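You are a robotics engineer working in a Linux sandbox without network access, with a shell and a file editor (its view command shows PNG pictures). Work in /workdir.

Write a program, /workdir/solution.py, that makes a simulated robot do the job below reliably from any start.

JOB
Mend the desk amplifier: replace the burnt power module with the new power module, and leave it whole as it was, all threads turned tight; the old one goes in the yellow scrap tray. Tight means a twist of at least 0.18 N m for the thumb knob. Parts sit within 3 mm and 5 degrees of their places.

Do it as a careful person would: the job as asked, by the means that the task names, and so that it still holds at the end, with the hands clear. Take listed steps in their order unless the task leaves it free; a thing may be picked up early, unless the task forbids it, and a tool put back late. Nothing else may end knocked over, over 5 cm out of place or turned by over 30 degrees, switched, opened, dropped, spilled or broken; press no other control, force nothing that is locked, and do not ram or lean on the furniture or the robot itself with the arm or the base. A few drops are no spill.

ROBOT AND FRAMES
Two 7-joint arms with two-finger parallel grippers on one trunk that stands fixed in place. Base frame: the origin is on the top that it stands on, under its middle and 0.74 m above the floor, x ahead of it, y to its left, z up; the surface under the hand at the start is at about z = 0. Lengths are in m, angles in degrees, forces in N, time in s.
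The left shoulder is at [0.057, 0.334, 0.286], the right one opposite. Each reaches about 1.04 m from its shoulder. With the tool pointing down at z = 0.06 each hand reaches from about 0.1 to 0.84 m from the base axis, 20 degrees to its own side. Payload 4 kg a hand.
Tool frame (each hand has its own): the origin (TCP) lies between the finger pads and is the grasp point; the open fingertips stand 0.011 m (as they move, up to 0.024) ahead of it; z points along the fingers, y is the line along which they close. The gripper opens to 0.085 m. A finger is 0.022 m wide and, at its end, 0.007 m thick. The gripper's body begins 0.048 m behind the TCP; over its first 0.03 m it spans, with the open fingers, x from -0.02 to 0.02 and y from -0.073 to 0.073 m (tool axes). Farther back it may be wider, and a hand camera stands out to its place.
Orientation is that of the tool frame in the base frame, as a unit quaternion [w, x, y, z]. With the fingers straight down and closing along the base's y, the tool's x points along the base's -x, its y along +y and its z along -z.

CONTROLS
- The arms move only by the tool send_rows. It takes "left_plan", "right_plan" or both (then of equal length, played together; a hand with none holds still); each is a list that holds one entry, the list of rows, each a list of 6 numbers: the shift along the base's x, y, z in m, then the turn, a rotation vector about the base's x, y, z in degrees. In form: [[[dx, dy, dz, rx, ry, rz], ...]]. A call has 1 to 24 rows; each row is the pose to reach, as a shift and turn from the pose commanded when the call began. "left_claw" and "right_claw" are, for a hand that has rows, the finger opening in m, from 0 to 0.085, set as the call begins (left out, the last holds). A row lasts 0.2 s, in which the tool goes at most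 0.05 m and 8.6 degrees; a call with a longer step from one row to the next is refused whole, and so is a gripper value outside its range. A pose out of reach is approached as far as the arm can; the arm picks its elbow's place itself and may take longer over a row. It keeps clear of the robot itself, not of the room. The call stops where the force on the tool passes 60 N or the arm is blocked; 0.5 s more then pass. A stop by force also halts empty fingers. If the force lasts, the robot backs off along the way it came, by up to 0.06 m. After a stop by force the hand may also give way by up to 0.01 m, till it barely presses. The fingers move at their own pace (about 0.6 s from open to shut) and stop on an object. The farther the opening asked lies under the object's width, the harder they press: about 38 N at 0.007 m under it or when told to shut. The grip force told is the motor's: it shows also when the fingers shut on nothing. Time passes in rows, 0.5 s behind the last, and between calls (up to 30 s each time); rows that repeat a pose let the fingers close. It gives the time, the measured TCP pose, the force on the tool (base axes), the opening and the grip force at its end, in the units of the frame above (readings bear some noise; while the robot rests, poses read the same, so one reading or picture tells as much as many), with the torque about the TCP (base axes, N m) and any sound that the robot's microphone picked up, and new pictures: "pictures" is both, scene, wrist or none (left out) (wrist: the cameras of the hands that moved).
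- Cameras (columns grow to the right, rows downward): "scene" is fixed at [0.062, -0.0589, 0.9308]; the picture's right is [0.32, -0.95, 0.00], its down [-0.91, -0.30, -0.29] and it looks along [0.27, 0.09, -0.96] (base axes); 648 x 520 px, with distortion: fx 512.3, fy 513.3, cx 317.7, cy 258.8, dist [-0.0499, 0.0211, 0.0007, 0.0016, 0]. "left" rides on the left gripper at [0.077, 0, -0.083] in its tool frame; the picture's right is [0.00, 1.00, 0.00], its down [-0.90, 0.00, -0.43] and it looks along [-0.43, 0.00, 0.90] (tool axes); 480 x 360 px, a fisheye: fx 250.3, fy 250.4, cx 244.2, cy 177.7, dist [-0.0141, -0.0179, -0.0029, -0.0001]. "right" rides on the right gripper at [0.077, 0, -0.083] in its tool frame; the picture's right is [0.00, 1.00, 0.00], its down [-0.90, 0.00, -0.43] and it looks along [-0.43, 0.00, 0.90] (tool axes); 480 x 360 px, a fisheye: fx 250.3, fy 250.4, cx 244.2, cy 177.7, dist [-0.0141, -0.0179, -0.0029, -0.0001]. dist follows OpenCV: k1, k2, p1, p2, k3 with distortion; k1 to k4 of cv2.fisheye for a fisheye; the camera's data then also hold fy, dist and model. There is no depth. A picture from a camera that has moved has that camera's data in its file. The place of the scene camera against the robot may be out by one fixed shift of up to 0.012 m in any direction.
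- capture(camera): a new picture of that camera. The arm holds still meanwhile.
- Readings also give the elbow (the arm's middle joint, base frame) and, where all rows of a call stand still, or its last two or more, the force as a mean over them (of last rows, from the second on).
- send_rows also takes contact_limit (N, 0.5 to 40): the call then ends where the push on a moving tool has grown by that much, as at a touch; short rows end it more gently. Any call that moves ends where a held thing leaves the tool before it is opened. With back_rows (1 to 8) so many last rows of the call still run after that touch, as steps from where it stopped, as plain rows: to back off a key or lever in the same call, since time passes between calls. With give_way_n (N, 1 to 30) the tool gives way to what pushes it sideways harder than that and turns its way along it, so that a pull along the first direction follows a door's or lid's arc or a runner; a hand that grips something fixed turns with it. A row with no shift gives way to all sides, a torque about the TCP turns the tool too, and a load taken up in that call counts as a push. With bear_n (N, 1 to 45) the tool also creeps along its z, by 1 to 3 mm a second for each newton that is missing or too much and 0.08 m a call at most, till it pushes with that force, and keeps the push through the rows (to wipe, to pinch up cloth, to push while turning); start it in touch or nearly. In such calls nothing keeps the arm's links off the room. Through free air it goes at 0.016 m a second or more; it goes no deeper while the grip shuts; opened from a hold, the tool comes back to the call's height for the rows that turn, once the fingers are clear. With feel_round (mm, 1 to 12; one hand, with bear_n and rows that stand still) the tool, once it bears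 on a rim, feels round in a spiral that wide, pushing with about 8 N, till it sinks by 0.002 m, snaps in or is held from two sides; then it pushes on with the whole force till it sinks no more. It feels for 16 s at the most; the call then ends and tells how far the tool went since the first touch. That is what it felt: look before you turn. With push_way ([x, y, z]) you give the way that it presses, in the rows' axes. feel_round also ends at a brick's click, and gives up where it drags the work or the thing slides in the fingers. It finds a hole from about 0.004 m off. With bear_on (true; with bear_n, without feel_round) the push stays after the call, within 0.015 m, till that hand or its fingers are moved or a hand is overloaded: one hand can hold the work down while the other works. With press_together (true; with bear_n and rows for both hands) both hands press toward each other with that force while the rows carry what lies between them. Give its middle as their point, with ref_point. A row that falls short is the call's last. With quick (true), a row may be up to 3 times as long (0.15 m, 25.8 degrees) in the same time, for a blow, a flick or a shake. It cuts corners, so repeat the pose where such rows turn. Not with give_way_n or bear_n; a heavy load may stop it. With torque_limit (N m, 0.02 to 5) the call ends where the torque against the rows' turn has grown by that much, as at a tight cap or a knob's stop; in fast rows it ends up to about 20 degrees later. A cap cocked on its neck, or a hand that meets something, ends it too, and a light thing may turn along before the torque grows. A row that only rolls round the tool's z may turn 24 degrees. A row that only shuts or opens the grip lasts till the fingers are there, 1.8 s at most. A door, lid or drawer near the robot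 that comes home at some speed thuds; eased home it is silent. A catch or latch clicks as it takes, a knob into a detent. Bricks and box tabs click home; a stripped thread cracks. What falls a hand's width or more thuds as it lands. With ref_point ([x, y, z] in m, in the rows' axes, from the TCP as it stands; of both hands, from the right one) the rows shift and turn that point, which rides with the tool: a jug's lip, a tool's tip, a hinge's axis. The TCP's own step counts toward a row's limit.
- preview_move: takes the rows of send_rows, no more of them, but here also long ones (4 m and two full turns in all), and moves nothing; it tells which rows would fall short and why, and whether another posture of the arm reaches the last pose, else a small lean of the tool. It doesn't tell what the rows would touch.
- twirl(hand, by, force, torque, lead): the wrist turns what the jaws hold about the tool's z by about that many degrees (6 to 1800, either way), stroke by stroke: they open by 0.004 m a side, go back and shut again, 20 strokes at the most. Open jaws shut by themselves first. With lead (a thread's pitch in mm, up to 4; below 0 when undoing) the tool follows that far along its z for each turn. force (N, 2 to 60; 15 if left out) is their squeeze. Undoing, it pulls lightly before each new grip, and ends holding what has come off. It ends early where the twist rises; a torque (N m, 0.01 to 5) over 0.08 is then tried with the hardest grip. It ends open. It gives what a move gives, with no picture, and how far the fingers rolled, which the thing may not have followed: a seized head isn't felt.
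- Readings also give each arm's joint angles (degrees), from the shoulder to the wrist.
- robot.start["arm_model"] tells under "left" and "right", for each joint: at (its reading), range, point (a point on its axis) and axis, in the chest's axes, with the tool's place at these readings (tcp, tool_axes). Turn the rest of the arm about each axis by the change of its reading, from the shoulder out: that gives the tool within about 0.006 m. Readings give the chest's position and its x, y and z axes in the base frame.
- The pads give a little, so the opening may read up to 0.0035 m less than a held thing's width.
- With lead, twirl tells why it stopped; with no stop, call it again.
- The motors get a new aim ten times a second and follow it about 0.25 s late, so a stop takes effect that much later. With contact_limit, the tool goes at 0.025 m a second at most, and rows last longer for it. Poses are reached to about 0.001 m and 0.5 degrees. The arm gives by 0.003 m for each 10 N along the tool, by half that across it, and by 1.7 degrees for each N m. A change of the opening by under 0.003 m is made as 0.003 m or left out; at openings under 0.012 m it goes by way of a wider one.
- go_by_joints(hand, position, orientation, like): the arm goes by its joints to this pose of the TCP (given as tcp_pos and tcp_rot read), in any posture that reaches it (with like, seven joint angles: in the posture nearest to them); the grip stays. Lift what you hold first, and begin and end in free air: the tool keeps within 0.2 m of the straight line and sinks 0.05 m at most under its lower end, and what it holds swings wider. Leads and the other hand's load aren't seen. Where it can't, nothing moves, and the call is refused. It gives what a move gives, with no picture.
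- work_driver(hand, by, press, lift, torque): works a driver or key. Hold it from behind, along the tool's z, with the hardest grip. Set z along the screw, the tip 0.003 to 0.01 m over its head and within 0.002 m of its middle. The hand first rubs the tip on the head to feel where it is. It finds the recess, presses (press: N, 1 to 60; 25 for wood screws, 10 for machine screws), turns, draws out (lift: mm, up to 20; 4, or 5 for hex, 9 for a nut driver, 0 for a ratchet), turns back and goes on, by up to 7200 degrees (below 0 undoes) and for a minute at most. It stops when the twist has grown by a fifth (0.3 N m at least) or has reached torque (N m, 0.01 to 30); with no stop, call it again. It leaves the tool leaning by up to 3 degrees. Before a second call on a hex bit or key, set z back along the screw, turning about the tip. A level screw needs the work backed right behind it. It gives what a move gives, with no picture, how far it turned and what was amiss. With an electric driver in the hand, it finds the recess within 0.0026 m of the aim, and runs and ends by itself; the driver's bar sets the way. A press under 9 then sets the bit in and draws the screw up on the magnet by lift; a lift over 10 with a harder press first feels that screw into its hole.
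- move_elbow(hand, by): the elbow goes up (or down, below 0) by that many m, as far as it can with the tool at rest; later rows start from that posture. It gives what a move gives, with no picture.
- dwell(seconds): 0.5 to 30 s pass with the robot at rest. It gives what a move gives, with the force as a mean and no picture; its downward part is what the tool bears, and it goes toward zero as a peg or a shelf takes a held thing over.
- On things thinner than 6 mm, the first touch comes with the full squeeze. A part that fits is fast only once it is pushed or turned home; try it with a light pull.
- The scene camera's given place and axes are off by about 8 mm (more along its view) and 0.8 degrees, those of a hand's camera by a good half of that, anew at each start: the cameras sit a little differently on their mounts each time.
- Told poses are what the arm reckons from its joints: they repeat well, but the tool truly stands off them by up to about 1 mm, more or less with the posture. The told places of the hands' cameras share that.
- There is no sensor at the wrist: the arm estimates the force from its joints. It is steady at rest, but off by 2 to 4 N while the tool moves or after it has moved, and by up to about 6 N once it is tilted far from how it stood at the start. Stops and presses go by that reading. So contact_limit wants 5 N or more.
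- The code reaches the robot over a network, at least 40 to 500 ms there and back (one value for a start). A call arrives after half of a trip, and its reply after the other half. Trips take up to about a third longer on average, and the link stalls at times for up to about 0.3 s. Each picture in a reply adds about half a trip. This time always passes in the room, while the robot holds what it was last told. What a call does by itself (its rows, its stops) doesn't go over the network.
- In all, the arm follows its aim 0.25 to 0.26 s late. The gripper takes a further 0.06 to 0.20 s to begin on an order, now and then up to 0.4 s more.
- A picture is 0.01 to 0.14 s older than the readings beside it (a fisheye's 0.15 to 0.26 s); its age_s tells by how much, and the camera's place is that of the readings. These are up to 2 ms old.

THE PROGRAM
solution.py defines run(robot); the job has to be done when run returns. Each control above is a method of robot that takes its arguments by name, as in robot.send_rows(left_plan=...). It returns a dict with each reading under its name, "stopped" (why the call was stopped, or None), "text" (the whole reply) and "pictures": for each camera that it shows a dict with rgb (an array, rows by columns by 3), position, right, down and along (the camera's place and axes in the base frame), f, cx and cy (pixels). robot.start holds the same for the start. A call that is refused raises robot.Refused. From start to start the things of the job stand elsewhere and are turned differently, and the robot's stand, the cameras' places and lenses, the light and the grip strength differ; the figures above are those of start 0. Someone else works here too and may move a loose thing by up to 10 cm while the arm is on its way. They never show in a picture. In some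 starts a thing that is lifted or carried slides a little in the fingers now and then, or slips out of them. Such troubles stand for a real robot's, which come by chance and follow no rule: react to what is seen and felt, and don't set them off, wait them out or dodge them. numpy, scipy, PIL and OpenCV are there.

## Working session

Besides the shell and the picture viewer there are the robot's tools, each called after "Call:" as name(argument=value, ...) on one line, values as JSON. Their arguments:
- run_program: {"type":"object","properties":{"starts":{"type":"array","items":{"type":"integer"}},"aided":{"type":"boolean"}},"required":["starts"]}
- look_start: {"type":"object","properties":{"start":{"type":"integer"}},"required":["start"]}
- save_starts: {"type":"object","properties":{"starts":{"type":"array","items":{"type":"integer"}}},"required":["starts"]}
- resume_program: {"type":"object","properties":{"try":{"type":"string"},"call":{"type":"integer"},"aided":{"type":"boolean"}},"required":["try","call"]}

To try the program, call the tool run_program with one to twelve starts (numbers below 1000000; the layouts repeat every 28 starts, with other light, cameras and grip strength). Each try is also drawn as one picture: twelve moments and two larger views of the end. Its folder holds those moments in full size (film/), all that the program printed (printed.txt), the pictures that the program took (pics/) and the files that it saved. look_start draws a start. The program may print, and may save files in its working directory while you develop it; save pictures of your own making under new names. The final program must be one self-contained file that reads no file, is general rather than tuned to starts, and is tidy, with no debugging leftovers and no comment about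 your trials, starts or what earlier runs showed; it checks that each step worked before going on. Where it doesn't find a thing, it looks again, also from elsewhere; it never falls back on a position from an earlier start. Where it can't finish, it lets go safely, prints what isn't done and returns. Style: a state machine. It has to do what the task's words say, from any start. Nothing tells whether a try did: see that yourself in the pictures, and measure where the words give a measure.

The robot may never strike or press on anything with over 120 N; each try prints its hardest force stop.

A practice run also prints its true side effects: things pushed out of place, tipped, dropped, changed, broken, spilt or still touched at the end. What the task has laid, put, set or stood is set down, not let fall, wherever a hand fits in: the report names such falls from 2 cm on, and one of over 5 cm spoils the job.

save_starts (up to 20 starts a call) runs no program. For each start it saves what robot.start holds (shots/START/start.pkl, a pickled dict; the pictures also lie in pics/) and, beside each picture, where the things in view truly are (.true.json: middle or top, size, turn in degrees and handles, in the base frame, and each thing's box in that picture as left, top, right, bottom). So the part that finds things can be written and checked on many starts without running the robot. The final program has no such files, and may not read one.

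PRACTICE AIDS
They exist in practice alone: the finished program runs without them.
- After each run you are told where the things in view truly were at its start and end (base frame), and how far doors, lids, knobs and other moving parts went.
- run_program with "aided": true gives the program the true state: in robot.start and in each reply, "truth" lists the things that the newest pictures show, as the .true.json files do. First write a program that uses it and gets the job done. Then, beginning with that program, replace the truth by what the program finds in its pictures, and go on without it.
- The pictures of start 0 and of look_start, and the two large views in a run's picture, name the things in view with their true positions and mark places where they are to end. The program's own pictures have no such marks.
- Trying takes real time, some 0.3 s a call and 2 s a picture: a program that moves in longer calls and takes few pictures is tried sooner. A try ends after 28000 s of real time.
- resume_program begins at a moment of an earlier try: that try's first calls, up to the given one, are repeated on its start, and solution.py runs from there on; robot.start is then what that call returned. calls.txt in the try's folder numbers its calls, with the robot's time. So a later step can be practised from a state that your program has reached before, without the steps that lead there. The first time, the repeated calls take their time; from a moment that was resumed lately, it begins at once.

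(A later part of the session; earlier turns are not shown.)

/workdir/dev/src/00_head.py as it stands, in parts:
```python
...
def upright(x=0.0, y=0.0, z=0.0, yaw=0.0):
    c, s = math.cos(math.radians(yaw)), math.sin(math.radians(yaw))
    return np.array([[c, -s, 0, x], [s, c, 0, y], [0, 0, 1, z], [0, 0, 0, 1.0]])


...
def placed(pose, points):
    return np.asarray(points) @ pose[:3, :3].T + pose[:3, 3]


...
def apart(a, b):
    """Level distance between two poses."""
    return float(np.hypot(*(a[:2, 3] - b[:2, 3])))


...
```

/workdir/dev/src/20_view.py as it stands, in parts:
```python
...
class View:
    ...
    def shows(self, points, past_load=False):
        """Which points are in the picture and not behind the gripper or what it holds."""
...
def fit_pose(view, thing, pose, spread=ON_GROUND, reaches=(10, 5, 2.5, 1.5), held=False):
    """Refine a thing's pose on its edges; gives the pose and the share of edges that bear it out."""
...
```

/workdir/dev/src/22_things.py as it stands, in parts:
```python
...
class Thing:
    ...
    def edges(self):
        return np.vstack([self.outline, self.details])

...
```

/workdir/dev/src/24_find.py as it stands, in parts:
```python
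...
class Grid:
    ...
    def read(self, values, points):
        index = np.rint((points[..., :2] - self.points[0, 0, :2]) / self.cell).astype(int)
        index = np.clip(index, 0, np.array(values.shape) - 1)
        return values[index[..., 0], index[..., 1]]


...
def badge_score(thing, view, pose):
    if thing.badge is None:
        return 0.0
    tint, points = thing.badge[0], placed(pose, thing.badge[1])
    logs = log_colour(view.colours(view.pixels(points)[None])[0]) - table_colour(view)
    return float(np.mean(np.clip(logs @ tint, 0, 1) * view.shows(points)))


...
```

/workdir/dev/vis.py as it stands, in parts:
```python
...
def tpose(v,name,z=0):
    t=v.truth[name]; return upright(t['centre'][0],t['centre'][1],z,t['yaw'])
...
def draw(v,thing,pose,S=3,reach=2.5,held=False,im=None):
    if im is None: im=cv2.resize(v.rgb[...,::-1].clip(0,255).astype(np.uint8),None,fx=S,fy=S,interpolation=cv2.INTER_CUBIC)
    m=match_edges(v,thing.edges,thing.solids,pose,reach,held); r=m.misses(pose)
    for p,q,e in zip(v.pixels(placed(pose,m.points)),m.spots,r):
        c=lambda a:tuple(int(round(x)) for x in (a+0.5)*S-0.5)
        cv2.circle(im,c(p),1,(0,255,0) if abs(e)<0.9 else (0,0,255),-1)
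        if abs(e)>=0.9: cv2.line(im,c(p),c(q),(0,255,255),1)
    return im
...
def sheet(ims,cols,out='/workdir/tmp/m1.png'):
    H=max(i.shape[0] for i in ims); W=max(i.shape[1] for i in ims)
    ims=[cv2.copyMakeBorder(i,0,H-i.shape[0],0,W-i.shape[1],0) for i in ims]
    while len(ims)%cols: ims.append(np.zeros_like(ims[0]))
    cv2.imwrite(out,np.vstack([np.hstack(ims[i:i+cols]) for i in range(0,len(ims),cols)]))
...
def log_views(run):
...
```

```bash
cd /workdir && cat dev/src/40_bench.py
```

```text
# ---------------------------------------------------------------- skills

LAST_LOOK = 0.03        # height above the goal from which the hand looks once more


class Bench:
    """The two hands, what is known about the things, and the skills to find and handle them."""

    LOOKOUTS = ((0.19, 0.0, 0.34), (0.22, -0.15, 0.28), (0.22, 0.15, 0.28))

    def __init__(self, robot):
        self.link = Link(robot)
        self.case, self.lid, self.knob, self.tray = make_case(), make_lid(), make_knob(), make_tray()
        self.old, self.new = make_module("burnt module"), make_module("new module")
        self.lid.put(LID_SEAT, self.case)
        self.knob.put(KNOB_SEAT, self.case)
        self.old.put(MODULE_SEAT, self.case)
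        self.room = Room([self.case, self.tray, self.lid, self.new, self.old, self.knob])
        self.hands = [Hand(self.link, self.room, name) for name in HANDS]
        self.hands[0].other, self.hands[1].other = self.hands[::-1]
        self.overviews = []
        self.last_hold, self.failed_holds = None, []

    def face_of(self, thing):
        """What shows where a thing is: for the amplifier and its parts, the lid or else the open case."""
        if thing.base is self.case:
            return self.lid if self.lid.carrier is self.case else self.case
        return thing.base

    # Looking

    def look_round(self, hand, spot, yaw=0.0, count=4):
        """Views from one spot, between which only the last joint turns, by quarter turns."""
        stance = hand.stance([pointing_down(*spot, yaw)])
        if not stance.usable:
            raise Trouble(f"the {hand.name} arm cannot reach its lookout")
        rolls = sorted(wrapped(stance.posture[6] + np.arange(0, 360, 90)), key=abs)[:count]
        views = []
        for roll in sorted(np.clip(rolls, -168, 168), reverse=bool(hand.posture[6] > 0)):
            hand.travel(np.append(stance.posture[:6], roll))
            views.append(hand.look())
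        return views

    def recognise(self, thing, views, near=False):
        """The pose of a thing in these views, where no other thing stands, and the share of edges for it."""
        grid = Grid(thing.pose[:2, 3], (0.2, 0.2), 0.002) if near else GROUND
        barred = np.zeros(grid.points.shape[:2], bool)
        for other in self.room.standing(but=[thing]):
            barred |= grid.covered_by(other.pose, other.size, 0.005)
        if self.room.open_ground is not None:
            barred |= GROUND.read(self.room.open_ground, grid.points) < -0.03
        return find(thing, views, grid, thing.pose[2, 3], barred)

    def notice(self, thing, views, near=False):
        """Take over the thing's pose if the views show it; True if they do."""
        face = self.face_of(thing)
        pose = self.recognise(face, views, near)[0]
        if pose is not None:
            face.seen_at(pose)
        return pose is not None

    def search(self, thing):
        """Look over the whole table, from one lookout after the other."""
        for spot in self.LOOKOUTS:
            hand = max(self.hands, key=lambda hand: hand.stance([pointing_down(*spot)]).merit)
            if self.notice(thing, self.look_round(hand, spot)):
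                return
        raise Trouble(f"the {thing.name} is nowhere to be seen")

    def calibrate(self, hand, high_views):
        """Find how the hand's camera sits, on the closed amplifier seen from high up and from close by."""
        high_pose = self.lid.pose
        low_views = self.look_round(hand, (*high_pose[:2, 3], 0.14), count=3)
        if not self.notice(self.case, low_views, near=True):
            raise Trouble("the amplifier was not seen from close by")
        mount, support = fit_mount([high_views, low_views], self.lid, [high_pose, self.lid.pose])
        if support < 0.65:
            raise Trouble(f"the views of the {hand.name} camera do not agree")
        hand.mount, hand.calibrated = mount, True
        self.notice(self.case, low_views, near=True)

    def map_ground(self):
        self.room.open_ground = open_ground(self.overviews, self.room.standing())

    def track(self, hand, thing):
        """Look, and bring the thing's pose and the place of the hand's load up to date."""
        view = hand.look()
        if hand.load is not None:
            self.check_hold(hand, view)
        face = self.face_of(thing)
        pose, support = fit_either_way(face, view, face.pose)
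        if support < 0.75:
            pose, support = max((pose, support), self.recognise(face, [view], near=True), key=lambda fit: fit[1])
        if support < 0.55:
            thing.base.lost = True
            raise Trouble(f"the {thing.base.name} is no longer where it was")
        face.seen_at(pose)
        return view

    def look_at(self, thing):
        """Look straight down on a thing, with whichever hand gets there best."""
        choices = []
        for hand in self.hands:
            for yaw in range(0, 360, 90):
                stance = hand.stance([thing.pose @ pointing_down(z=0.16 - thing.pose[2, 3], yaw=yaw)])
                if stance.usable:
                    choices.append((stance.merit - hand.effort(stance), hand, stance))
        if not choices:
            raise Trouble(f"no hand can get above the {thing.name}")
        _, hand, stance = max(choices, key=lambda choice: choice[0])
        hand.travel(stance.posture)
        return self.track(hand, thing)

    @staticmethod
    def check_hold(hand, view):
        pose, support = fit_load(view, hand.load)
        if support > 0.5:
            hand.hold(hand.load, pose)

    def home_in(self, hand, thing, goal, vantages):
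        """Go to each vantage (back, up) from the goal, and look at the thing there until it is seen at rest."""
        for back, up in vantages:
            for _ in range(4):
                aim = goal()
                hand.reach(raised(aim @ upright(x=-back), up))
                self.track(hand, thing)
                if apart(goal(), aim) > 0.02 or turned_apart(goal(), aim) > 20:
                    raise Moved(f"the {thing.base.name} stands elsewhere now")
                if apart(goal(), aim) < 0.002 and turned_apart(goal(), aim) < 2:
                    break
            else:
                raise Moved(f"the {thing.base.name} does not keep still")

    # Choosing

    def free_spots(self, thing, reserved=None):
        """Poses for a thing on the bare table, with their merits: well clear of all else, and not far off."""
        free = self.room.open_ground > 0
        for other in self.room.standing(but=[thing] if thing.carrier is None else []):
            free &= ~GROUND.covered_by(other.pose, other.size)
        for hand in self.hands:
            free &= np.linalg.norm(GROUND.points[..., :2] - hand.arm.shoulder[:2], axis=2) > 0.08
        if reserved is not None:
            free &= ~GROUND.covered_by(*reserved, 0.01)
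        clearance = cv2.distanceTransform(np.uint8(free), cv2.DIST_L2, 5) * GROUND.cell
        middles = GROUND.points[::4, ::4].reshape(-1, 3)
        yaws = np.arange(0, 180, 30)
        gaps = np.array([GROUND.read(clearance, middles[:, None] + placed(upright(yaw=yaw), thing.footprint())).min(1)
                         for yaw in yaws])
        merits = 2 * np.minimum(gaps, 0.04) - 0.25 * np.linalg.norm(middles - self.case.pose[:3, 3], axis=1)
        merits[gaps < 0.008] = -np.inf
        spots = []
        while len(spots) < 24 and np.isfinite(merits.max()):
            turn, cell = np.unravel_index(merits.argmax(), merits.shape)
            spots += [(merits[turn, cell], upright(*middles[cell], yaws[turn] + half)) for half in (0, 180)]
            merits[:, np.linalg.norm(middles - middles[cell], axis=1) < 0.035] = -np.inf
        return spots

    def tray_spots(self):
        return [(0.0, self.tray.pose @ upright(z=TRAY_FLOOR, yaw=yaw)) for yaw in range(0, 360, 45)]

    @staticmethod
    def best_spot(hand, thing, offset, spots, touching=()):
        """Of these (merit, pose) pairs, the one to which the hand can best bring a thing held with that offset."""
        best = (-np.inf, None, Stance())
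        for merit, pose in spots:
            goal = pose @ inverse(offset)
            way = [raised(goal @ upright(x=-back), thing.lift(pose)) for back in (thing.stand_off, 0.0)] + [goal]
            stance = hand.stance(way, touching=touching, opening=0.06, load=thing.balls(offset))
            if stance.usable:
                merit += stance.merit - hand.effort(stance) / 2
                best = max(best, (merit, pose, stance), key=lambda choice: choice[0])
        return best

    def best_grip(self, thing, grips, spots, touching):
        """The hand, grip and stance that serve best to take a thing and bring it to one of the spots; or None."""
        choices = []
        for hand in self.hands:
            for grip in grips:
                goal = thing.pose @ grip.pose
                stance = hand.stance([raised(goal, thing.lift()), goal], touching=[thing], opening=grip.opening)
                if stance.usable:
                    merit = stance.merit - hand.effort(stance) - 0.03 * self.failed_holds.count((hand, grip))
                    choices.append((merit, hand, grip, stance))
        choices.sort(key=lambda choice: -choice[0])
        rated = [(merit + self.best_spot(hand, thing, inverse(grip.pose), spots, touching)[0], hand, grip, stance)
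                 for merit, hand, grip, stance in choices[:10]]
        best = max(rated, key=lambda choice: choice[0], default=[-np.inf])
        return best[1:] if np.isfinite(best[0]) else None

    # Handling

    def fetch(self, thing, spots, touching=()):
        """Get the thing into a hand that can bring it to one of the spots; out of a cramped place, in two moves."""
        if isinstance(thing.carrier, Hand):
            return thing.carrier
        choice = self.best_grip(thing, thing.grips, spots, [thing, *touching])
        if choice is not None:
            return self.pick(thing, *choice)
        choice = self.best_grip(thing, [*thing.grips, *thing.spare_grips], self.free_spots(thing), [thing])
        if choice is None:
            raise Trouble(f"no hand can get at the {thing.name}")
        self.put_aside(self.pick(thing, *choice))
        raise Moved(f"the {thing.name} was shifted to where it can be gripped")

    def pick(self, thing, hand, grip, stance):
        def goal():
            return thing.pose @ grip.pose

        self.last_hold = hand, grip
        hand.set_fingers(grip.opening)
        hand.travel(stance.posture)
        self.home_in(hand, thing, goal, [(0, thing.lift()), (0, LAST_LOOK)])
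        self.come_down(hand, goal(), thing)
        hand.set_fingers(grip.width - 0.012)
        if abs(hand.opening - grip.width) > 0.003:
            hand.set_fingers(grip.opening)
            raise Trouble(f"the fingers did not close on the {thing.name} as they should")
        shift = placed(inverse(hand.pose), goal()[:3, 3])
        hand.hold(thing, hand.pose @ upright(x=shift[0], z=shift[2]) @ inverse(grip.pose))
        hand.rise(hand.pose[2, 3] + 0.02, 0.002)
        hand.rise(hand.pose[2, 3] + thing.lift())
        self.check_hold(hand, hand.look())
        return hand

    @staticmethod
    def come_down(hand, goal, thing):
        """Bring the open fingers from the last look down round the thing."""
        hand.reach(raised(goal, LAST_LOOK - 0.005), 0.0005)
        if hand.lower(goal, 10, 0.003) and hand.pose[2, 3] > goal[2, 3] + 0.002:
            raise Trouble(f"the fingers met something above the {thing.name}")

    def set_down(self, hand, pose, carrier=None):
        """Lower the load from above this pose until it rests there, let go and draw back."""
        thing = hand.load
        goal = pose @ inverse(thing.offset)
        hand.reach(raised(goal, hand.pose[2, 3] - goal[2, 3]))
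        if hand.lower(raised(goal, 0.012), 10, 0.005) and thing.pose[2, 3] > pose[2, 3] + 0.015:
            raise Trouble(f"something lies where the {thing.name} was to go")
        if not hand.lower(raised(goal, -0.006), 7):
            raise Trouble(f"the {thing.name} did not come to rest")
        rest = levelled(thing.pose, pose[2, 3])
        hand.let_go(rest if carrier is None else inverse(carrier.pose) @ rest, carrier)
        hand.rise(goal[2, 3] + thing.lift(pose))

    def put_aside(self, hand):
        """Set the load down on the bare table, leaving room for the lid if that is yet to come off."""
        thing, reserved = hand.load, None
        if self.lid.carrier is self.case and self.old.carrier is self.case:
            reserved = next(((pose, self.lid.size) for _, pose in self.free_spots(self.lid)), None)
        _, pose, stance = self.best_spot(hand, thing, thing.offset, self.free_spots(thing, reserved))
        if pose is None:
            raise Trouble(f"there is no free spot for the {thing.name}")
        hand.travel(stance.posture)
        self.set_down(hand, pose)
        self.track(hand, thing)

    def bring_over(self, hand, seat, vantages):
        """Carry the load over its seat on the amplifier and line it up by sight; gives the tool's goal."""
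        thing = hand.load

        def goal():
            return self.case.pose @ seat @ inverse(thing.offset)

        way = [raised(goal() @ upright(x=-back), up) for back, up in vantages]
        stance = hand.stance([*way, goal()], touching=[self.case])
        if not stance.usable:
            raise Trouble(f"the {hand.name} hand cannot bring the {thing.name} to its place")
        hand.travel(stance.posture)
        self.home_in(hand, self.case, goal, vantages)
        hand.reach(raised(goal(), vantages[-1][1]), 0.0003)
        return goal()

    def settle_in(self, hand, goal, leeway, misses):
        """Lower the load until it is within leeway of the goal's height, trying again a little aside if it catches."""
        for miss in [(0, 0, 0), *misses]:
            aim = goal @ upright(miss[0], miss[1], 0, miss[2])
            if any(miss):
                hand.rise(hand.pose[2, 3] + 0.005, 0.003)
                hand.reach(raised(aim, hand.pose[2, 3] - goal[2, 3]), 0.0003)
            if not hand.lower(raised(aim, -0.006), 8, 0.0012):
                break
            if hand.pose[2, 3] < goal[2, 3] + leeway:
                return
        raise Trouble(f"the {hand.load.name} did not go into its place")


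def ring(radius, count):
    return [(radius * math.cos(angle), radius * math.sin(angle), 0) for angle in np.arange(count) * math.tau / count]
```

```bash
cd /workdir && cat dev/src/50_job.py dev/recorder.py dev/vis.py
```

```text
# ---------------------------------------------------------------- the job

class State(Enum):
    SURVEY = "find the amplifier, the new module and the scrap tray"
    KNOB_OFF = "unscrew the thumb knob"
    LID_OFF = "take the lid off"
    OLD_OUT = "put the burnt module into the scrap tray"
    NEW_IN = "plug the new module in"
    LID_ON = "put the lid back on"
    KNOB_ON = "start the thumb knob on its thread"
    TIGHTEN = "turn the thumb knob tight"
    CLEAR = "draw the hands clear"
    DONE = "done"


class Job(Bench):
    """Each state is a method that does one step, checks it and names the next state."""

    TRIES = 8
    TIGHT = 0.30            # N m as the wrist estimates it; safely above the 0.18 N m that are asked for

    def __init__(self, robot):
        super().__init__(robot)
        self.tries = dict.fromkeys(State, 0)
        self.closed_pose = None     # the closed case looks alike end for end; this is the way round first assumed

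    def run(self, state=State.SURVEY):
        trouble = None
        while state is not State.DONE:
            self.tries[state] += 1
            if self.tries[state] > self.TRIES:
                return self.give_up(state)
            try:
                if trouble is not None:
                    self.recover(trouble)
                state, trouble = getattr(self, state.name.lower())(), None
            except Trouble as error:
                trouble = error
                print(f"While trying to {state.value}: {trouble}.")
        print("The amplifier is mended.")

    def recover(self, trouble):
        """Draw back, empty the hands unless a thing has merely moved, and find again what is lost."""
        self.draw_back()
        if not isinstance(trouble, Moved):
            self.failed_holds.append(self.last_hold)
            for hand in self.hands:
                if hand.load is not None:
                    self.put_aside(hand)
        for thing in self.room.things:
            if thing.lost and self.overviews:
                self.search(thing)

    def draw_back(self):
        for hand in self.hands:
            hand.rise(0.13 if hand.load is None else hand.pose[2, 3] + hand.load.lift())

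    def give_up(self, state):
        states = list(State)
        print("Not done: " + "; ".join(left.value for left in states[states.index(state):-2]) + ".")
        for hand in self.hands:
            try:
                self.draw_back()
                if hand.load is not None:
                    self.put_aside(hand)
                hand.park()
            except Trouble as trouble:
                print(f"While letting go: {trouble}.")

    # The states

    def survey(self):
        for hand in self.hands:
            hand.park()
        lookout = self.LOOKOUTS[(self.tries[State.SURVEY] - 1) % len(self.LOOKOUTS)]
        for number, hand in enumerate(self.hands):
            if not hand.calibrated:
                views = self.look_round(hand, lookout, yaw=45 * number)
                if not self.notice(self.case, views):
                    raise Trouble("the amplifier was not seen")
                self.overviews += views
                for thing in (self.tray, self.new):
                    self.notice(thing, self.overviews)
                self.map_ground()
                self.calibrate(hand, views)
        for thing in (self.tray, self.new):
            if not self.notice(thing, self.overviews):
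                self.search(thing)
        self.map_ground()
        return State.KNOB_OFF

    def knob_off(self):
        knob, grip = self.knob, self.knob.grips[0]
        if knob.carrier is self.case:
            hand = self.straddle_knob(KNOB_SEAT, -1)
            self.twirl(hand, "come off", by=-1800, force=25, lead=-1.0)
            hand.set_fingers(grip.width - 0.012)
            if abs(hand.opening - grip.width) > 0.003:
                raise Trouble("the thumb knob is not in the fingers")
            hand.hold(knob, hand.pose @ inverse(grip.pose))
            hand.rise(hand.pose[2, 3] + knob.lift(), 0.002)
        if isinstance(knob.carrier, Hand):
            self.put_aside(knob.carrier)
        return State.LID_OFF

    def lid_off(self):
        if self.lid.carrier is self.case:
            self.closed_pose = self.case.pose
        if self.lid.carrier is not None:
            self.put_aside(self.fetch(self.lid, self.free_spots(self.lid)))
        self.look_at(self.case)
        return State.OLD_OUT

    def old_out(self):
        hand = self.fetch(self.old, self.tray_spots(), [self.tray])
        _, pose, stance = self.best_spot(hand, self.old, self.old.offset, self.tray_spots(), [self.tray])
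        if pose is None:
            raise Trouble(f"the {hand.name} hand cannot reach the tray")
        spot = inverse(self.tray.pose) @ pose
        hand.travel(stance.posture)
        self.home_in(hand, self.tray, lambda: self.tray.pose @ spot @ inverse(self.old.offset),
                     [(0, self.old.lift(pose)), (0, 0.06)])
        self.set_down(hand, self.tray.pose @ spot, self.tray)
        self.track(hand, self.tray)
        return State.NEW_IN

    def new_in(self):
        hand = self.fetch(self.new, [(0.0, self.case.pose @ MODULE_SEAT)], [self.case])
        goal = self.bring_over(hand, MODULE_SEAT, [(0, self.new.lift(MODULE_SEAT)), (0, 0.05)])
        hand.reach(raised(goal, 0.02), 0.0003)
        self.link.sounds = ""
        self.settle_in(hand, goal, 0.004, ring(0.0012, 6) + ring(0.0024, 10))
        for force in (18, 28):
            if "snap" not in self.link.sounds:
                hand.lower(raised(hand.pose, -0.012), force, 0.0005)
        if "snap" not in self.link.sounds:
            raise Trouble("the new module did not snap home")
        hand.let_go(MODULE_SEAT, self.case)
        hand.rise(0.13)
        self.track(hand, self.case)
        return State.LID_ON

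    def lid_on(self):
        seat = LID_SEAT @ upright(yaw=180 * (turned_apart(self.case.pose, self.closed_pose) > 90))
        hand = self.fetch(self.lid, [(0.0, self.case.pose @ seat)], [self.case])
        goal = self.bring_over(hand, seat, [(self.lid.stand_off, self.lid.lift(seat))])
        hand.reach(raised(goal, 0.038), 0.0003)
        self.settle_in(hand, goal, 0.003, [(0, 0, 0.8), (0, 0, -0.8), *ring(0.0012, 6)])
        hand.let_go(seat, self.case)
        hand.rise(0.13)
        self.track(hand, self.case)
        return State.KNOB_ON

    def knob_on(self):
        knob = self.knob
        seats = [(0.0, self.case.pose @ THREAD_START @ upright(yaw=yaw)) for yaw in (0, 90, 180, 270)]
        hand = self.fetch(knob, seats, [self.case])
        stance = self.twirl_stance(hand, THREAD_START, 1)
        if not stance.usable:
            raise Trouble(f"the {hand.name} arm has no room to turn the thumb knob")
        hand.travel(stance.posture)
        yaw = yaw_of(hand.pose)

        def goal():
            return pointing_down(*(self.case.pose @ THREAD_START)[:3, 3], yaw) @ upright(*-knob.offset[:3, 3])

        self.home_in(hand, self.case, goal, [(0, knob.lift(THREAD_START))])
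        hand.reach(raised(goal(), 0.014), 0.0003)
        self.settle_in(hand, goal(), 0.003, ring(0.0015, 6) + ring(0.003, 10))
        knob.put(KNOB_SEAT, self.case)
        self.link.call("twirl", hand=hand.name, by=360, force=20, lead=1.0, torque=0.08)
        hand.set_fingers(knob.grips[0].opening)
        hand.rise(0.125)
        return State.TIGHTEN

    def tighten(self):
        hand = self.straddle_knob(raised(THREAD_START, -0.001), 1)
        self.twirl(hand, "torque asked", by=1800, force=20, lead=1.0, torque=self.TIGHT)
        hand.set_fingers(self.knob.grips[0].opening)
        hand.rise(0.13)
        self.track(hand, self.case)
        return State.CLEAR

    def clear(self):
        for hand in self.hands:
            hand.park()
        return State.DONE

    # Turning the knob

    def twirl_stance(self, hand, seat, way):
        spot = self.case.pose @ seat @ self.knob.grips[0].pose
        return hand.twirl_stance(spot, LAST_LOOK, way, touching=[self.case], opening=0.05)

    def straddle_knob(self, seat, way):
        """Bring open fingers round the knob, which sits at that height on its stud; gives the hand."""
        grip = self.knob.grips[0]
        stances = {hand: self.twirl_stance(hand, seat, way) for hand in self.hands}
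        able = [hand for hand in self.hands if stances[hand].usable]
        if not able:
            raise Trouble("no arm has room to turn the thumb knob")
        hand = max(able, key=lambda hand: stances[hand].merit - hand.effort(stances[hand]))
        hand.set_fingers(grip.opening)
        hand.travel(stances[hand].posture)
        yaw = yaw_of(hand.pose)

        def goal():
            return upright(*(self.case.pose @ seat)[:3, 3], yaw) @ grip.pose

        self.home_in(hand, self.case, goal, [(0, LAST_LOOK)])
        self.come_down(hand, goal(), self.knob)
        return hand

    def twirl(self, hand, end, **options):
        """Twirl until it stops for the reason given; gives how far the fingers rolled."""
        rolled = 0.0
        while abs(rolled) < 4500:
            reply = self.link.call("twirl", hand=hand.name, **options)
            rolled += reply["fingers rolled"]
            if end in (reply["stopped"] or ""):
                return rolled
            if reply["stopped"] or not reply["fingers rolled"]:
                raise Trouble(f"the turning stopped: {reply['stopped']}")
        raise Trouble("the thumb knob turns without end")


def run(robot):
    Job(robot).run()

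# ---- dev-only recorder
import pickle as _pickle, time as _time, traceback as _tb
class _Rec:
    def __init__(s, robot):
        s._r = robot; s.Refused = robot.Refused; s.start = robot.start; s.log = []; s.tag = ''; s.truth = {}; s.t0 = _time.time()
        if 'arm_model' not in s.start:
            s.start = dict(s.start); s.start['arm_model'] = _pickle.load(open('/workdir/shots/0/start.pkl', 'rb'))['arm_model']
        s._note('start', {}, s.start)
    def _note(s, name, kw, rep):
        d = {k: v for k, v in rep.items() if k != 'pictures'}
        d['pictures'] = {c: {**{k: v for k, v in p.items() if k != 'rgb'}, 'png': cv2.imencode('.png', np.ascontiguousarray(p['rgb']))[1]} for c, p in (rep.get('pictures') or {}).items()}
        for t in rep.get('truth') or []: s.truth[t['name']] = t
        if 'clock' in rep: s.clock = rep['clock']
        s.log.append(dict(call=name, kw=kw, rep=d, tag=s.tag, real=_time.time() - s.t0))
        txt = rep.get('text', '')
        if (rep.get('stopped') and 'contact_limit' not in kw) or 'leant' in txt or rep.get('heard'):
            print('   [%d %.0fs %s]' % (len(s.log) - 1, s.clock, name), ' | '.join(x for x in txt.split('\n') if not x.startswith(('clock', 'left_', 'right_', 'chest', 'picture', 'truth')))[:300])
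    def __getattr__(s, name):
        f = getattr(s._r, name)
        def call(**kw):
            try: rep = f(**kw)
            except s.Refused as e:
                print('   REFUSED', name, e); s.log.append(dict(call=name, kw=kw, rep={'refused': str(e), 'pictures': {}}, tag=s.tag, real=_time.time() - s.t0)); raise
            s._note(name, kw, rep); return rep
        return call
    def save(s):
        _pickle.dump(s.log, open('log.pkl', 'wb')); print('calls', len(s.log), 'clock', s.clock, 'real %.0f' % (_time.time() - s.t0))
_run = run
def run(robot):
    global REC
    REC = _Rec(robot)
    try: _run(REC)
    except Exception: _tb.print_exc(); print(_tb.format_exc())
    finally: REC.save()
# ---- dev-only tracing
def _d(p): return '(%.4f %.4f %.4f) y%.1f t%.1f' % (*p[:3, 3], yaw_of(p), np.degrees(np.arccos(np.clip(abs(p[2, 2]), -1, 1))))
_NAMES = {'amplifier': 'amplifier case', 'lid': 'amplifier lid', 'thumb knob': 'thumb knob', 'new module': 'new power module', 'burnt module': 'burnt power module', 'scrap tray': 'yellow scrap tray'}
def _err(thing, pose):
    t = REC.truth.get(_NAMES[thing.name])
    if not t: return ''
    e = placed(upright(yaw=-yaw_of(pose)), pose[:3, 3] - [*t['centre'][:2], t['foot_top_z'][0]]) * 1e3
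    return 'err(%.1f %.1f %.1f) %.0f tilt %s' % (*e, wrapped(yaw_of(pose) - t['yaw'], thing.period or 1), t.get('tilt'))
def _p(*a): print('[%d %.0fs]' % (len(REC.log) - 1, REC.clock), *a)
def _snapshot(job):
    st = dict(things={t.name: (t.offset.copy(), getattr(t.carrier, 'name', None), t.lost) for t in job.room.things},
              hands={h.name: (h.mount.copy(), h.calibrated, h.held_width) for h in job.hands},
              extra={k: v for k, v in vars(job).items() if isinstance(v, (int, float, bool, np.ndarray))})
    return st
def _wrap(cls, name, before=None, after=None):
    f = getattr(cls, name)
    def g(*a, **k):
        if before: before(*a, **k)
        r = f(*a, **k)
        if after: after(r, *a, **k)
        return r
    setattr(cls, name, g)
for _s in State:
    if _s is not State.DONE:
        def _b(job, _s=_s):
            REC.tag = _s.name; _p('=====', _s.name); REC.job = job
            REC.log[-1].setdefault('states', []).append((_s.name, _snapshot(job), job.room.open_ground))
        _wrap(Job, _s.name.lower(), _b)
_LAST = {}
_few = fit_either_way
def fit_either_way(thing, view, *a):
    r = _few(thing, view, *a); _LAST.setdefault('first', r[1]); return r
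_fl = fit_load
def fit_load(view, thing):
    p, s = _fl(view, thing)
    d = inverse(thing.offset) @ inverse(view.tool) @ p
    _p('  load', thing.name, 's%.2f' % s, 'change', (d[:3, 3] * 1e3).round(1), Rotation.from_matrix(d[:3, :3]).as_rotvec(degrees=True).round(1), _err(thing, p))
    return p, s
def _note_look(r, hand):
    job = getattr(REC, 'job', None)
    if job: REC.log[-1]['job'] = _snapshot(job)
_wrap(Hand, 'look', None, _note_look)
_wrap(Bench, 'track', lambda *a: _LAST.clear(), lambda r, b, h, t, *a: _p('  track', h.name[0], 'z%.3f' % h.pose[2, 3], b.face_of(t).name, 's%.2f' % _LAST.get('first', -1), _d(b.face_of(t).pose), _err(b.face_of(t), b.face_of(t).pose)))
_wrap(Bench, 'calibrate', None, lambda r, b, h, v: _p('  mount', h.name, (h.mount[:3, 3] * 1e3).round(1), _err(b.lid, b.lid.pose)))
_wrap(Bench, 'pick', lambda b, t, h, g, s: _p('  pick', t.name, h.name, _d(t.pose), _err(t, t.pose), 'grip', _d(g.pose), 'gap %.3f' % s.gap))
_wrap(Bench, 'set_down', lambda b, h, p, c=None: _p('  set_down', h.load.name, _d(p)))
_wrap(Bench, 'search', lambda b, t: _p('  search', t.name), lambda r, b, t: _p('  found', t.name, _d(t.pose), _err(t, t.pose)))
_wrap(Hand, 'lower', None, lambda r, h, g, f, *a: r and _p('  contact', f, 'z %.4f' % h.pose[2, 3], 'load z %.4f' % h.load.pose[2, 3] if h.load else '', h.reading('force')))
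_wrap(Job, 'twirl', None, lambda r, j, h, *a, **k: _p('  twirl', h.name, r, 'z %.4f' % h.pose[2, 3], h.posture))
# dev helpers: load sources and logged views
import pickle,glob,os,sys
def load_src(*names):
    fs=sorted(glob.glob('/workdir/dev/src/*.py'))
    return ''.join(open(f).read() for f in fs if not names or os.path.basename(f)[:2] in names)
exec(load_src('00','10','20','22','24'))
np.set_printoptions(precision=4,suppress=True,linewidth=200)
class Stub:
    def __init__(s,name): s.name=name; s.mount=np.eye(4); s.load=None; s.calibrated=False
STUB={h:Stub(h) for h in HANDS}
def old_views(run):
    L=pickle.load(open(f'/workdir/runs/{run}/log.pkl','rb')); out=[]
    for tag,r in L:
        if not tag.startswith('snap'): continue
        for h in HANDS:
            if h in r['pictures'] and tag.split(':')[1]==h:
                st=STUB[h]; w,x,y,z=r[h+'_tcp_rot']; st.pose=frame(r[h+'_tcp_pos'],Rotation.from_quat([x,y,z,w]).as_matrix()); st.opening=r[h+'_gripper_width']
                v=View(r['pictures'][h],st); v.tag=tag; v.truth={t['name']:t for t in r.get('truth',[])}; v.op=st.opening; out.append(v)
    return out
def tpose(v,name,z=0):
    t=v.truth[name]; return upright(t['centre'][0],t['centre'][1],z,t['yaw'])
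def desc(p): 
    return '(%.4f %.4f %.4f) yaw %.2f tilt %.2f'%(*p[:3,3],yaw_of(p),np.degrees(np.arccos(np.clip(abs(p[2,2]),-1,1))))
def draw(v,thing,pose,S=3,reach=2.5,held=False,im=None):
    if im is None: im=cv2.resize(v.rgb[...,::-1].clip(0,255).astype(np.uint8),None,fx=S,fy=S,interpolation=cv2.INTER_CUBIC)
    m=match_edges(v,thing.edges,thing.solids,pose,reach,held); r=m.misses(pose)
    for p,q,e in zip(v.pixels(placed(pose,m.points)),m.spots,r):
        c=lambda a:tuple(int(round(x)) for x in (a+0.5)*S-0.5)
        cv2.circle(im,c(p),1,(0,255,0) if abs(e)<0.9 else (0,0,255),-1)
        if abs(e)>=0.9: cv2.line(im,c(p),c(q),(0,255,255),1)
    return im
def ortho(v,pose,z,hx,hy,res=0.0002,grid=0.01,gain=1):
    xs=np.arange(-hx,hx,res); ys=np.arange(hy,-hy,-res); X,Y=np.meshgrid(xs,ys)
    P=placed(pose,np.stack([X,Y,0*X+z],-1).reshape(-1,3))
    im=(v.colours(v.pixels(P).reshape(*X.shape,2))[...,::-1]*gain).clip(0,255).astype(np.uint8).copy()
    for g in np.arange(-0.2,0.2001,grid):
        for h in np.arange(-0.2,0.2001,grid):
            cv2.circle(im,(int(round((g+hx)/res)),int(round((hy-h)/res))),2 if abs(g)<1e-6 or abs(h)<1e-6 else 1,(0,255,255),-1)
    return im
def sheet(ims,cols,out='/workdir/tmp/m1.png'):
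    H=max(i.shape[0] for i in ims); W=max(i.shape[1] for i in ims)
    ims=[cv2.copyMakeBorder(i,0,H-i.shape[0],0,W-i.shape[1],0) for i in ims]
    while len(ims)%cols: ims.append(np.zeros_like(ims[0]))
    cv2.imwrite(out,np.vstack([np.hstack(ims[i:i+cols]) for i in range(0,len(ims),cols)]))
class Th: pass
def refine_geometry(views,poses,groups,solids,view_spread=(3e-4,3e-4,3e-4,0.1,0.1,0.1),reach=2,held=False,common=(0.002,0.002,1e-6,1e-3,1e-3,1)):
    """groups: name->edges. Solves per group: outward offset, dz, dx, dy"""
    names=list(groups); rows=[]
    for i,(v,p) in enumerate(zip(views,poses)):
        for g,n in enumerate(names):
            e=groups[n]; m=match_edges(v,e,solids,p,reach,held)
            if len(m.points):
                idx=np.linalg.norm(m.points[:,None,:2]-e[None,:,:2],axis=2).argmin(1)
                rows.append((i,g,m,e[idx,3:6]))
    G=len(names)
    spread=[0.002,0.002,0.001,0.001]*G+list(view_spread)*len(views)
    def misses(x):
        gp=x[:4*G].reshape(G,4); vp=x[4*G:].reshape(-1,6); out=[]
        P=[p@twist(s) for p,s in zip(poses,vp)]
        for i,g,m,D in rows:
            pts=m.points+gp[g,0]*D+[gp[g,2],gp[g,3],gp[g,1]]
            out.append(np.sum((m.view.pixels(placed(P[i],pts))-m.spots)*m.normals,1))
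        return np.concatenate(out)*4
    x=solve_robustly(misses,spread,3); r=misses(x)/4; gi=np.concatenate([[g]*len(m.points) for i,g,m,D in rows])
    for g,n in enumerate(names):
        print('%-10s out %+.2f dz %+.2f dx %+.2f dy %+.2f  n=%d  mad %.2f px'%(n,*(x[4*g:4*g+4]*1e3),(gi==g).sum(),1.48*np.median(np.abs(r[gi==g])) if (gi==g).any() else 0))
def log_views(run):
    L=pickle.load(open(f'/workdir/runs/{run}/log.pkl','rb')); out=[]; cur=None; hands={h:Stub(h) for h in HANDS}; truth={}
    for i,e in enumerate(L):
        r=e['rep']
        if 'left_tcp_pos' in r: cur=r
        truth={**truth,**{t['name']:t for t in r.get('truth') or []}}
        if e['call']=='capture':
            h=e['kw']['camera']
            if h not in HANDS: continue
            st=hands[h]; w,x,y,z=cur[h+'_tcp_rot']; st.pose=frame(cur[h+'_tcp_pos'],Rotation.from_quat([x,y,z,w]).as_matrix()); st.opening=cur[h+'_gripper_width']
            p=dict(r['pictures'][h]); p['rgb']=cv2.imdecode(p['png'],1)
            v=View(p,st); v.job=e.get('job')
            if v.job:
                st=v.hand=Stub(h); st.mount,st.calibrated,_=v.job['hands'][h]
                v.things={t.name:t for t in (make_case(),make_lid(),make_knob(),make_tray(),make_module('burnt module'),make_module('new module'))}
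                st.pose=v.tool
                for n,(off,car,lost) in v.job['things'].items():
                    t=v.things[n]; t.put(off,st if car in HANDS else v.things.get(car))
                    if car==h: st.load=t
                if st.load is not None: v.load=(st.load.pose,st.load.body)
            v.tag=e['tag']; v.truth=truth; v.op=st.opening; v.call=i; out.append(v)
    return out
def bgr(v): return v.rgb[...,::-1].clip(0,255).astype(np.uint8).copy()
```

```bash
cd /workdir && ls runs/019_start25 && cut -c1-220 runs/019_start25/printed.txt | head -120
```

```text
calls.txt
film
film.png
log.pkl
pics
printed.txt
solution.py
[0 0s] ===== SURVEY
[17 45s]   mount left [  1.3  -0.8 -10.1] err(-0.0 -0.9 0.0) -0 tilt 0
[35 91s]   mount right [2.  1.2 3. ] err(-0.6 0.0 0.0) 0 tilt 0
[35 91s] ===== KNOB_OFF
[42 106s]   track l z0.122 lid s0.98 (0.1931 -0.0198 0.0420) y-68.3 t0.0 err(-0.6 -0.8 0.0) -0 tilt 0
   [47 308s twirl] fingers rolled: -720.0 | strokes: 5 | stopped: it has come off its thread and is still held
[47 308s]   twirl left -2270.0 z 0.1037 [ 103.7   31.9   48.4  118.7  -34.4   43.8 -165.3]
[51 316s]   set_down thumb knob (0.1040 -0.1320 0.0000) y-150.0 t0.0
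[54 325s]   contact 7 z 0.0242 load z -0.0003 [1.3, -1.3, 1.6]
[57 329s]   track l z0.120 thumb knob s0.88 (0.1026 -0.1342 0.0000) y-150.2 t0.0 err(0.9 0.8 0.0) -0 tilt 0
[57 329s] ===== LID_OFF
[57 329s]   pick lid left (0.1931 -0.0198 0.0420) y-68.3 t0.0 err(-0.6 -0.8 0.0) -0 tilt 0 grip (0.0000 0.0000 0.0355) y-90.0 t0.0 gap 0.063
[61 334s]   track l z0.155 lid s0.98 (0.1937 -0.0204 0.0420) y-68.1 t0.0 err(0.3 -0.5 0.0) -0 tilt 0
[63 336s]   track l z0.107 lid s0.99 (0.1937 -0.0201 0.0420) y-68.1 t0.0 err(-0.0 -0.4 0.0) -0 tilt 0
[71 347s]   load lid s0.76 change [ 0.7 -0.2  0.3] [ 0.1 -0.7  0.3] err(0.4 -1.1 0.4) -0 tilt 0
[72 352s]   set_down lid (0.2720 -0.1800 0.0000) y-150.0 t0.0
[75 363s]   contact 7 z 0.0359 load z -0.0002 [0.9, -0.9, -1.7]
[78 368s]   track l z0.156 lid s0.95 (0.2715 -0.1824 0.0000) y-150.2 t0.0 err(0.6 0.1 0.0) -0 tilt 0
[80 370s]   track l z0.160 amplifier s0.97 (0.1933 -0.0199 0.0000) y-68.2 t0.0 err(-0.9 0.7 0.0) -0 tilt 0
[80 370s] ===== OLD_OUT
[80 370s]   pick burnt module right (0.2081 -0.0570 0.0070) y-68.2 t0.0 err(-0.3 -0.8 0.0) -0 tilt 0 grip (0.0000 -0.0040 0.0460) y-0.0 t0.0 gap 0.043
[87 383s]   track r z0.141 amplifier s0.96 (0.1941 -0.0198 0.0000) y-67.9 t0.0 err(-0.7 1.4 0.0) 0 tilt 0
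[89 385s]   track r z0.083 amplifier s0.83 (0.1942 -0.0196 0.0000) y-67.9 t0.0 err(-0.9 1.7 0.0) 0 tilt 0
   [95 394s send_rows] right joints allow a turn about the tool's z of: [270.0, -200.0] | heard: pop
[97 396s]   load burnt module s0.67 change [0.2 0.2 1.4] [-0.1  0.6 -0.1] err(-0.7 0.2 1.3) -0 tilt 0
[100 400s]   load burnt module s0.54 change [0.2 0.  0.2] [-0.  -0.5  0.1] err(0.0 1.1 1.8) 0 tilt 1
[100 400s]   track r z0.139 scrap tray s0.95 (0.2497 0.1955 0.0000) y90.3 t0.0 err(0.5 0.3 0.0) 0 tilt 0
[102 402s]   load burnt module s0.44 change [ 0.9 -0.  -0.9] [-0.  -0.4  0.1] err(0.6 0.4 0.5) 1 tilt 1
[102 402s]   track r z0.109 scrap tray s0.95 (0.2499 0.1955 0.0000) y90.3 t0.0 err(0.5 0.1 0.0) 0 tilt 0
[102 402s]   set_down burnt module (0.2499 0.1955 0.0040) y-44.7 t0.0
[105 409s]   contact 7 z 0.0525 load z 0.0080 [-1.2, -1.3, 0.6]
[108 412s]   track r z0.140 scrap tray s0.95 (0.2499 0.1958 0.0000) y90.3 t0.0 err(0.8 0.1 0.0) 0 tilt 0
[108 412s] ===== NEW_IN
[108 412s]   pick new module left (0.1675 -0.3123 0.0000) y-96.5 t0.0 err(1.6 -2.4 0.0) -0 tilt 0 grip (0.0000 -0.0040 0.0460) y-90.0 t14.0 gap 0.010
[116 427s]   track l z0.142 new module s0.98 (0.1697 -0.3116 0.0000) y-95.8 t0.0 err(0.6 -0.3 0.0) 0 tilt 0
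[118 428s]   track l z0.140 new module s1.00 (0.1695 -0.3116 0.0000) y-95.8 t0.0 err(0.6 -0.4 0.0) 0 tilt 0
[120 430s]   track l z0.077 new module s0.72 (0.1699 -0.3120 0.0000) y84.6 t0.0 err(-1.0 0.1 0.0) -179 tilt 0
While trying to plug the new module in: the new module stands elsewhere now.
[121 432s] ===== NEW_IN
[121 432s]   pick new module left (0.1699 -0.3120 0.0000) y84.6 t0.0 err(-1.0 0.1 0.0) -179 tilt 0 grip (0.0000 -0.0040 0.0460) y90.0 t14.0 gap 0.019
[124 434s]   track l z0.141 new module s0.99 (0.1693 -0.3116 0.0000) y-95.8 t0.0 err(0.7 -0.6 0.0) 0 tilt 0
While trying to plug the new module in: the new module stands elsewhere now.
[124 434s] ===== NEW_IN
[124 434s]   pick new module left (0.1693 -0.3116 0.0000) y-95.8 t0.0 err(0.7 -0.6 0.0) 0 tilt 0 grip (0.0000 -0.0040 0.0460) y-90.0 t14.0 gap 0.012
[127 437s]   track l z0.141 new module s0.99 (0.1695 -0.3115 0.0000) y-95.9 t0.0 err(0.5 -0.4 0.0) 0 tilt 0
[129 438s]   track l z0.076 new module s0.77 (0.1688 -0.3119 0.0000) y-95.8 t0.0 err(1.0 -1.1 0.0) 0 tilt 0
[137 450s]   load new module s0.74 change [ 0.6  0.1 -2.2] [ 1.2  0.5 -0.1] err(0.5 -0.7 -1.6) 0 tilt 0
[138 455s]   set_down new module (0.1400 0.1440 0.0000) y180.0 t0.0
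[141 464s]   contact 7 z 0.0471 load z -0.0009 [-0.3, 0.5, 2.7]
[144 468s]   track l z0.143 new module s1.00 (0.1403 0.1418 0.0000) y179.6 t0.0 err(0.7 0.2 0.0) -0 tilt 0
While trying to plug the new module in: the new module was shifted to where it can be gripped.
[144 468s] ===== NEW_IN
[144 468s]   pick new module right (0.1403 0.1418 0.0000) y179.6 t0.0 err(0.7 0.2 0.0) -0 tilt 0 grip (0.0000 -0.0040 0.0460) y-0.0 t0.0 gap 0.036
[150 483s]   track r z0.141 new module s0.99 (0.1408 0.1428 0.0000) y-180.0 t0.0 err(0.2 -0.8 0.0) 0 tilt 0
[152 485s]   track r z0.077 new module s0.87 (0.1401 0.1427 0.0000) y-179.4 t0.0 err(0.9 -0.7 0.0) 1 tilt 0
[159 495s]   load new module s0.82 change [-2.3 -0.2  2.2] [-0.   0.8  0.3] err(-1.0 -0.4 1.9) -0 tilt 0
[162 504s]   load new module s0.92 change [-0.4  0.3  0.4] [-0.1  0.4 -0.1] err(-1.2 -0.4 3.3) 0 tilt 1
[162 504s]   track r z0.140 amplifier s0.95 (0.1940 -0.0197 0.0000) y-68.0 t0.0 err(-0.8 1.4 0.0) 0 tilt 0
[164 505s]   load new module s0.97 change [ 0.4 -0.1 -0.1] [ 0.  -0.4  0. ] err(-1.5 0.5 2.8) -0 tilt 1
[164 505s]   track r z0.101 amplifier s0.88 (0.1942 -0.0206 0.0000) y-67.9 t0.0 err(0.1 1.2 0.0) 0 tilt 0
[171 515s]   contact 8 z 0.0549 load z 0.0106 [-2.2, 0.9, 1.1]
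   [172 519s send_rows] right joints allow a turn about the tool's z of: [270.0, -200.0] | heard: snap | stopped in row 16 (right hand): the force on the tool changed by as much as was asked; the commanded pose now lies 
[172 519s]   contact 18 z 0.0536 load z 0.0093 [-2.7, 2.1, -1.4]
[175 522s]   track r z0.130 amplifier s0.94 (0.1937 -0.0199 0.0000) y-67.9 t0.0 err(-0.7 1.1 0.0) 0 tilt 0
[175 522s] ===== LID_ON
[175 522s]   pick lid right (0.2715 -0.1824 0.0000) y-150.2 t0.0 err(0.6 0.1 0.0) -0 tilt 0 grip (0.0000 0.0000 0.0355) y90.0 t0.0 gap 0.032
[179 527s]   track r z0.156 lid s1.00 (0.2727 -0.1814 0.0000) y-149.7 t0.0 err(-0.9 -0.2 0.0) 0 tilt 0
[181 529s]   track r z0.065 lid s0.99 (0.2731 -0.1816 0.0000) y-149.8 t0.0 err(-1.1 0.2 0.0) 0 tilt 0
[189 541s]   load lid s0.89 change [-0.1  0.6 -0.3] [-0.1 -0.   0.2] err(-0.0 -0.2 -0.0) 0 tilt 0
[192 546s]   load lid s0.75 change [-0.2  0.2  0.1] [0.1 0.4 0.1] err(-0.7 1.0 0.5) 1 tilt 1
[192 546s]   track r z0.157 amplifier s0.88 (0.1939 -0.0195 0.0000) y-67.9 t0.0 err(-1.0 1.4 0.0) 0 tilt 0
[199 557s]   contact 8 z 0.0778 load z 0.0418 [-0.9, 0.2, -0.5]
[202 560s]   track r z0.130 lid s0.98 (0.1938 -0.0198 0.0420) y-67.9 t0.0 err(0.1 0.8 0.0) 0 tilt 0
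[202 560s] ===== KNOB_ON
[202 560s]   pick thumb knob left (0.1026 -0.1342 0.0000) y-150.2 t0.0 err(0.9 0.8 0.0) -0 tilt 0 grip (0.0000 0.0000 0.0245) y-135.0 t0.0 gap 0.014
[209 573s]   track l z0.120 thumb knob s0.92 (0.1035 -0.1327 0.0000) y-150.2 t0.0 err(-0.6 -0.0 0.0) -0 tilt 0
[211 575s]   track l z0.055 thumb knob s0.74 (0.1037 -0.1324 0.0000) y-150.2 t0.0 err(-0.8 -0.2 0.0) -0 tilt 0
[219 586s]   load thumb knob s0.65 change [-0.3 -0.   0.8] [-0.3  0.3 -0. ] err(-0.7 0.1 1.5) -0 tilt 1
[222 593s]   load thumb knob s0.67 change [ 0.5 -0.7  1. ] [0.3 0.4 0. ] err(-0.2 0.1 2.0) -0 tilt 1
[222 593s]   track l z0.119 lid s0.94 (0.1932 -0.0207 0.0420) y-68.2 t0.0 err(0.8 -0.0 0.0) -0 tilt 0
[226 599s]   contact 8 z 0.0984 load z 0.0756 [-1.1, -2.2, 1.8]
[229 624s] ===== TIGHTEN
[236 636s]   track r z0.127 lid s0.99 (0.1937 -0.0198 0.0420) y-67.8 t0.0 err(0.1 0.7 0.0) 0 tilt 0
   [242 784s twirl] fingers rolled: 784.0 | strokes: 7 | stopped: the twist at the wrist rose to the torque asked for
[242 784s]   twirl right 1804.0 z 0.0925 [ 64.9  24.5  -1.5 123.6   0.7  32.5 -53.5]
[245 786s]   track r z0.130 lid s0.98 (0.1939 -0.0198 0.0420) y-67.7 t0.0 err(-1.1 0.4 0.0) 0 tilt 0
[245 786s] ===== CLEAR
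The amplifier is mended.
calls 248 clock 791.3 real 915
```

View /workdir/runs/019_start25/film.png

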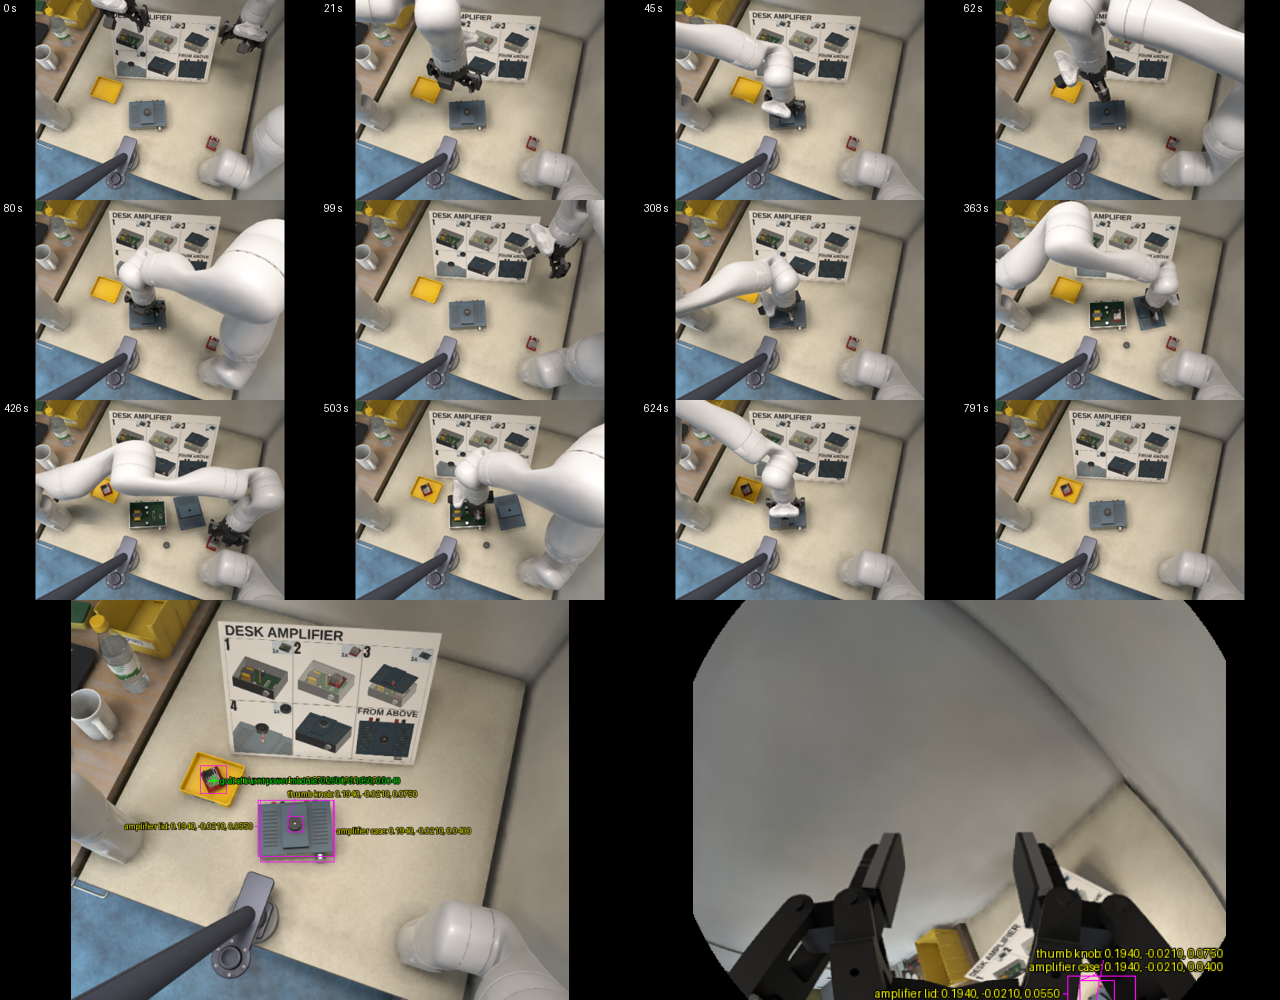

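```bash
cd /workdir && cat > tmp/g1.py <<'EOF'
exec(open('/workdir/dev/vis.py').read())
ims=[]
for run in ('019_start21','019_start25','019_start26'):
    for v in log_views(run):
        if not v.job or v.tag=='SURVEY': continue
        T=v.things
        for name,tn in (('amplifier','amplifier case'),('new module','new power module')):
            t=T[name]
            if name=='amplifier' and T['lid'].carrier is t: continue
            if name!='amplifier' and t.carrier is not None: continue
            g=tpose(v,tn)
            sh=view_share=v.shows(placed(g,t.edges[:,:3])).mean()
            if sh<0.25 or apart(v.tool,g)>0.07: continue
            out=[]
            for half in (0,180):
                p,s=fit_pose(v,t,g@upright(yaw=half))
                out.append('s%.2f b%.2f bs%.2f'%(s,badge_score(t,v,p), v.shows(placed(p,t.badge[1])).mean() if t.badge else 0))
            print(run[4:],v.call,v.tag,name,'z%.3f'%v.tool[2,3],'share %.2f'%sh,out)
            if run=='019_start21' and name=='amplifier' and v.tag=='NEW_IN' and len(ims)<4: ims.append(draw(v,t,g,S=1))
sheet(ims,2)
EOF
python3 tmp/g1.py
```

```text
Traceback (most recent call last):
  File "/workdir/tmp/g1.py", line 4, in <module>
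    for v in log_views(run):
             ~~~~~~~~~^^^^^
  File "<string>", line 87, in log_views
AttributeError: 'Stub' object has no attribute 'opening'
```

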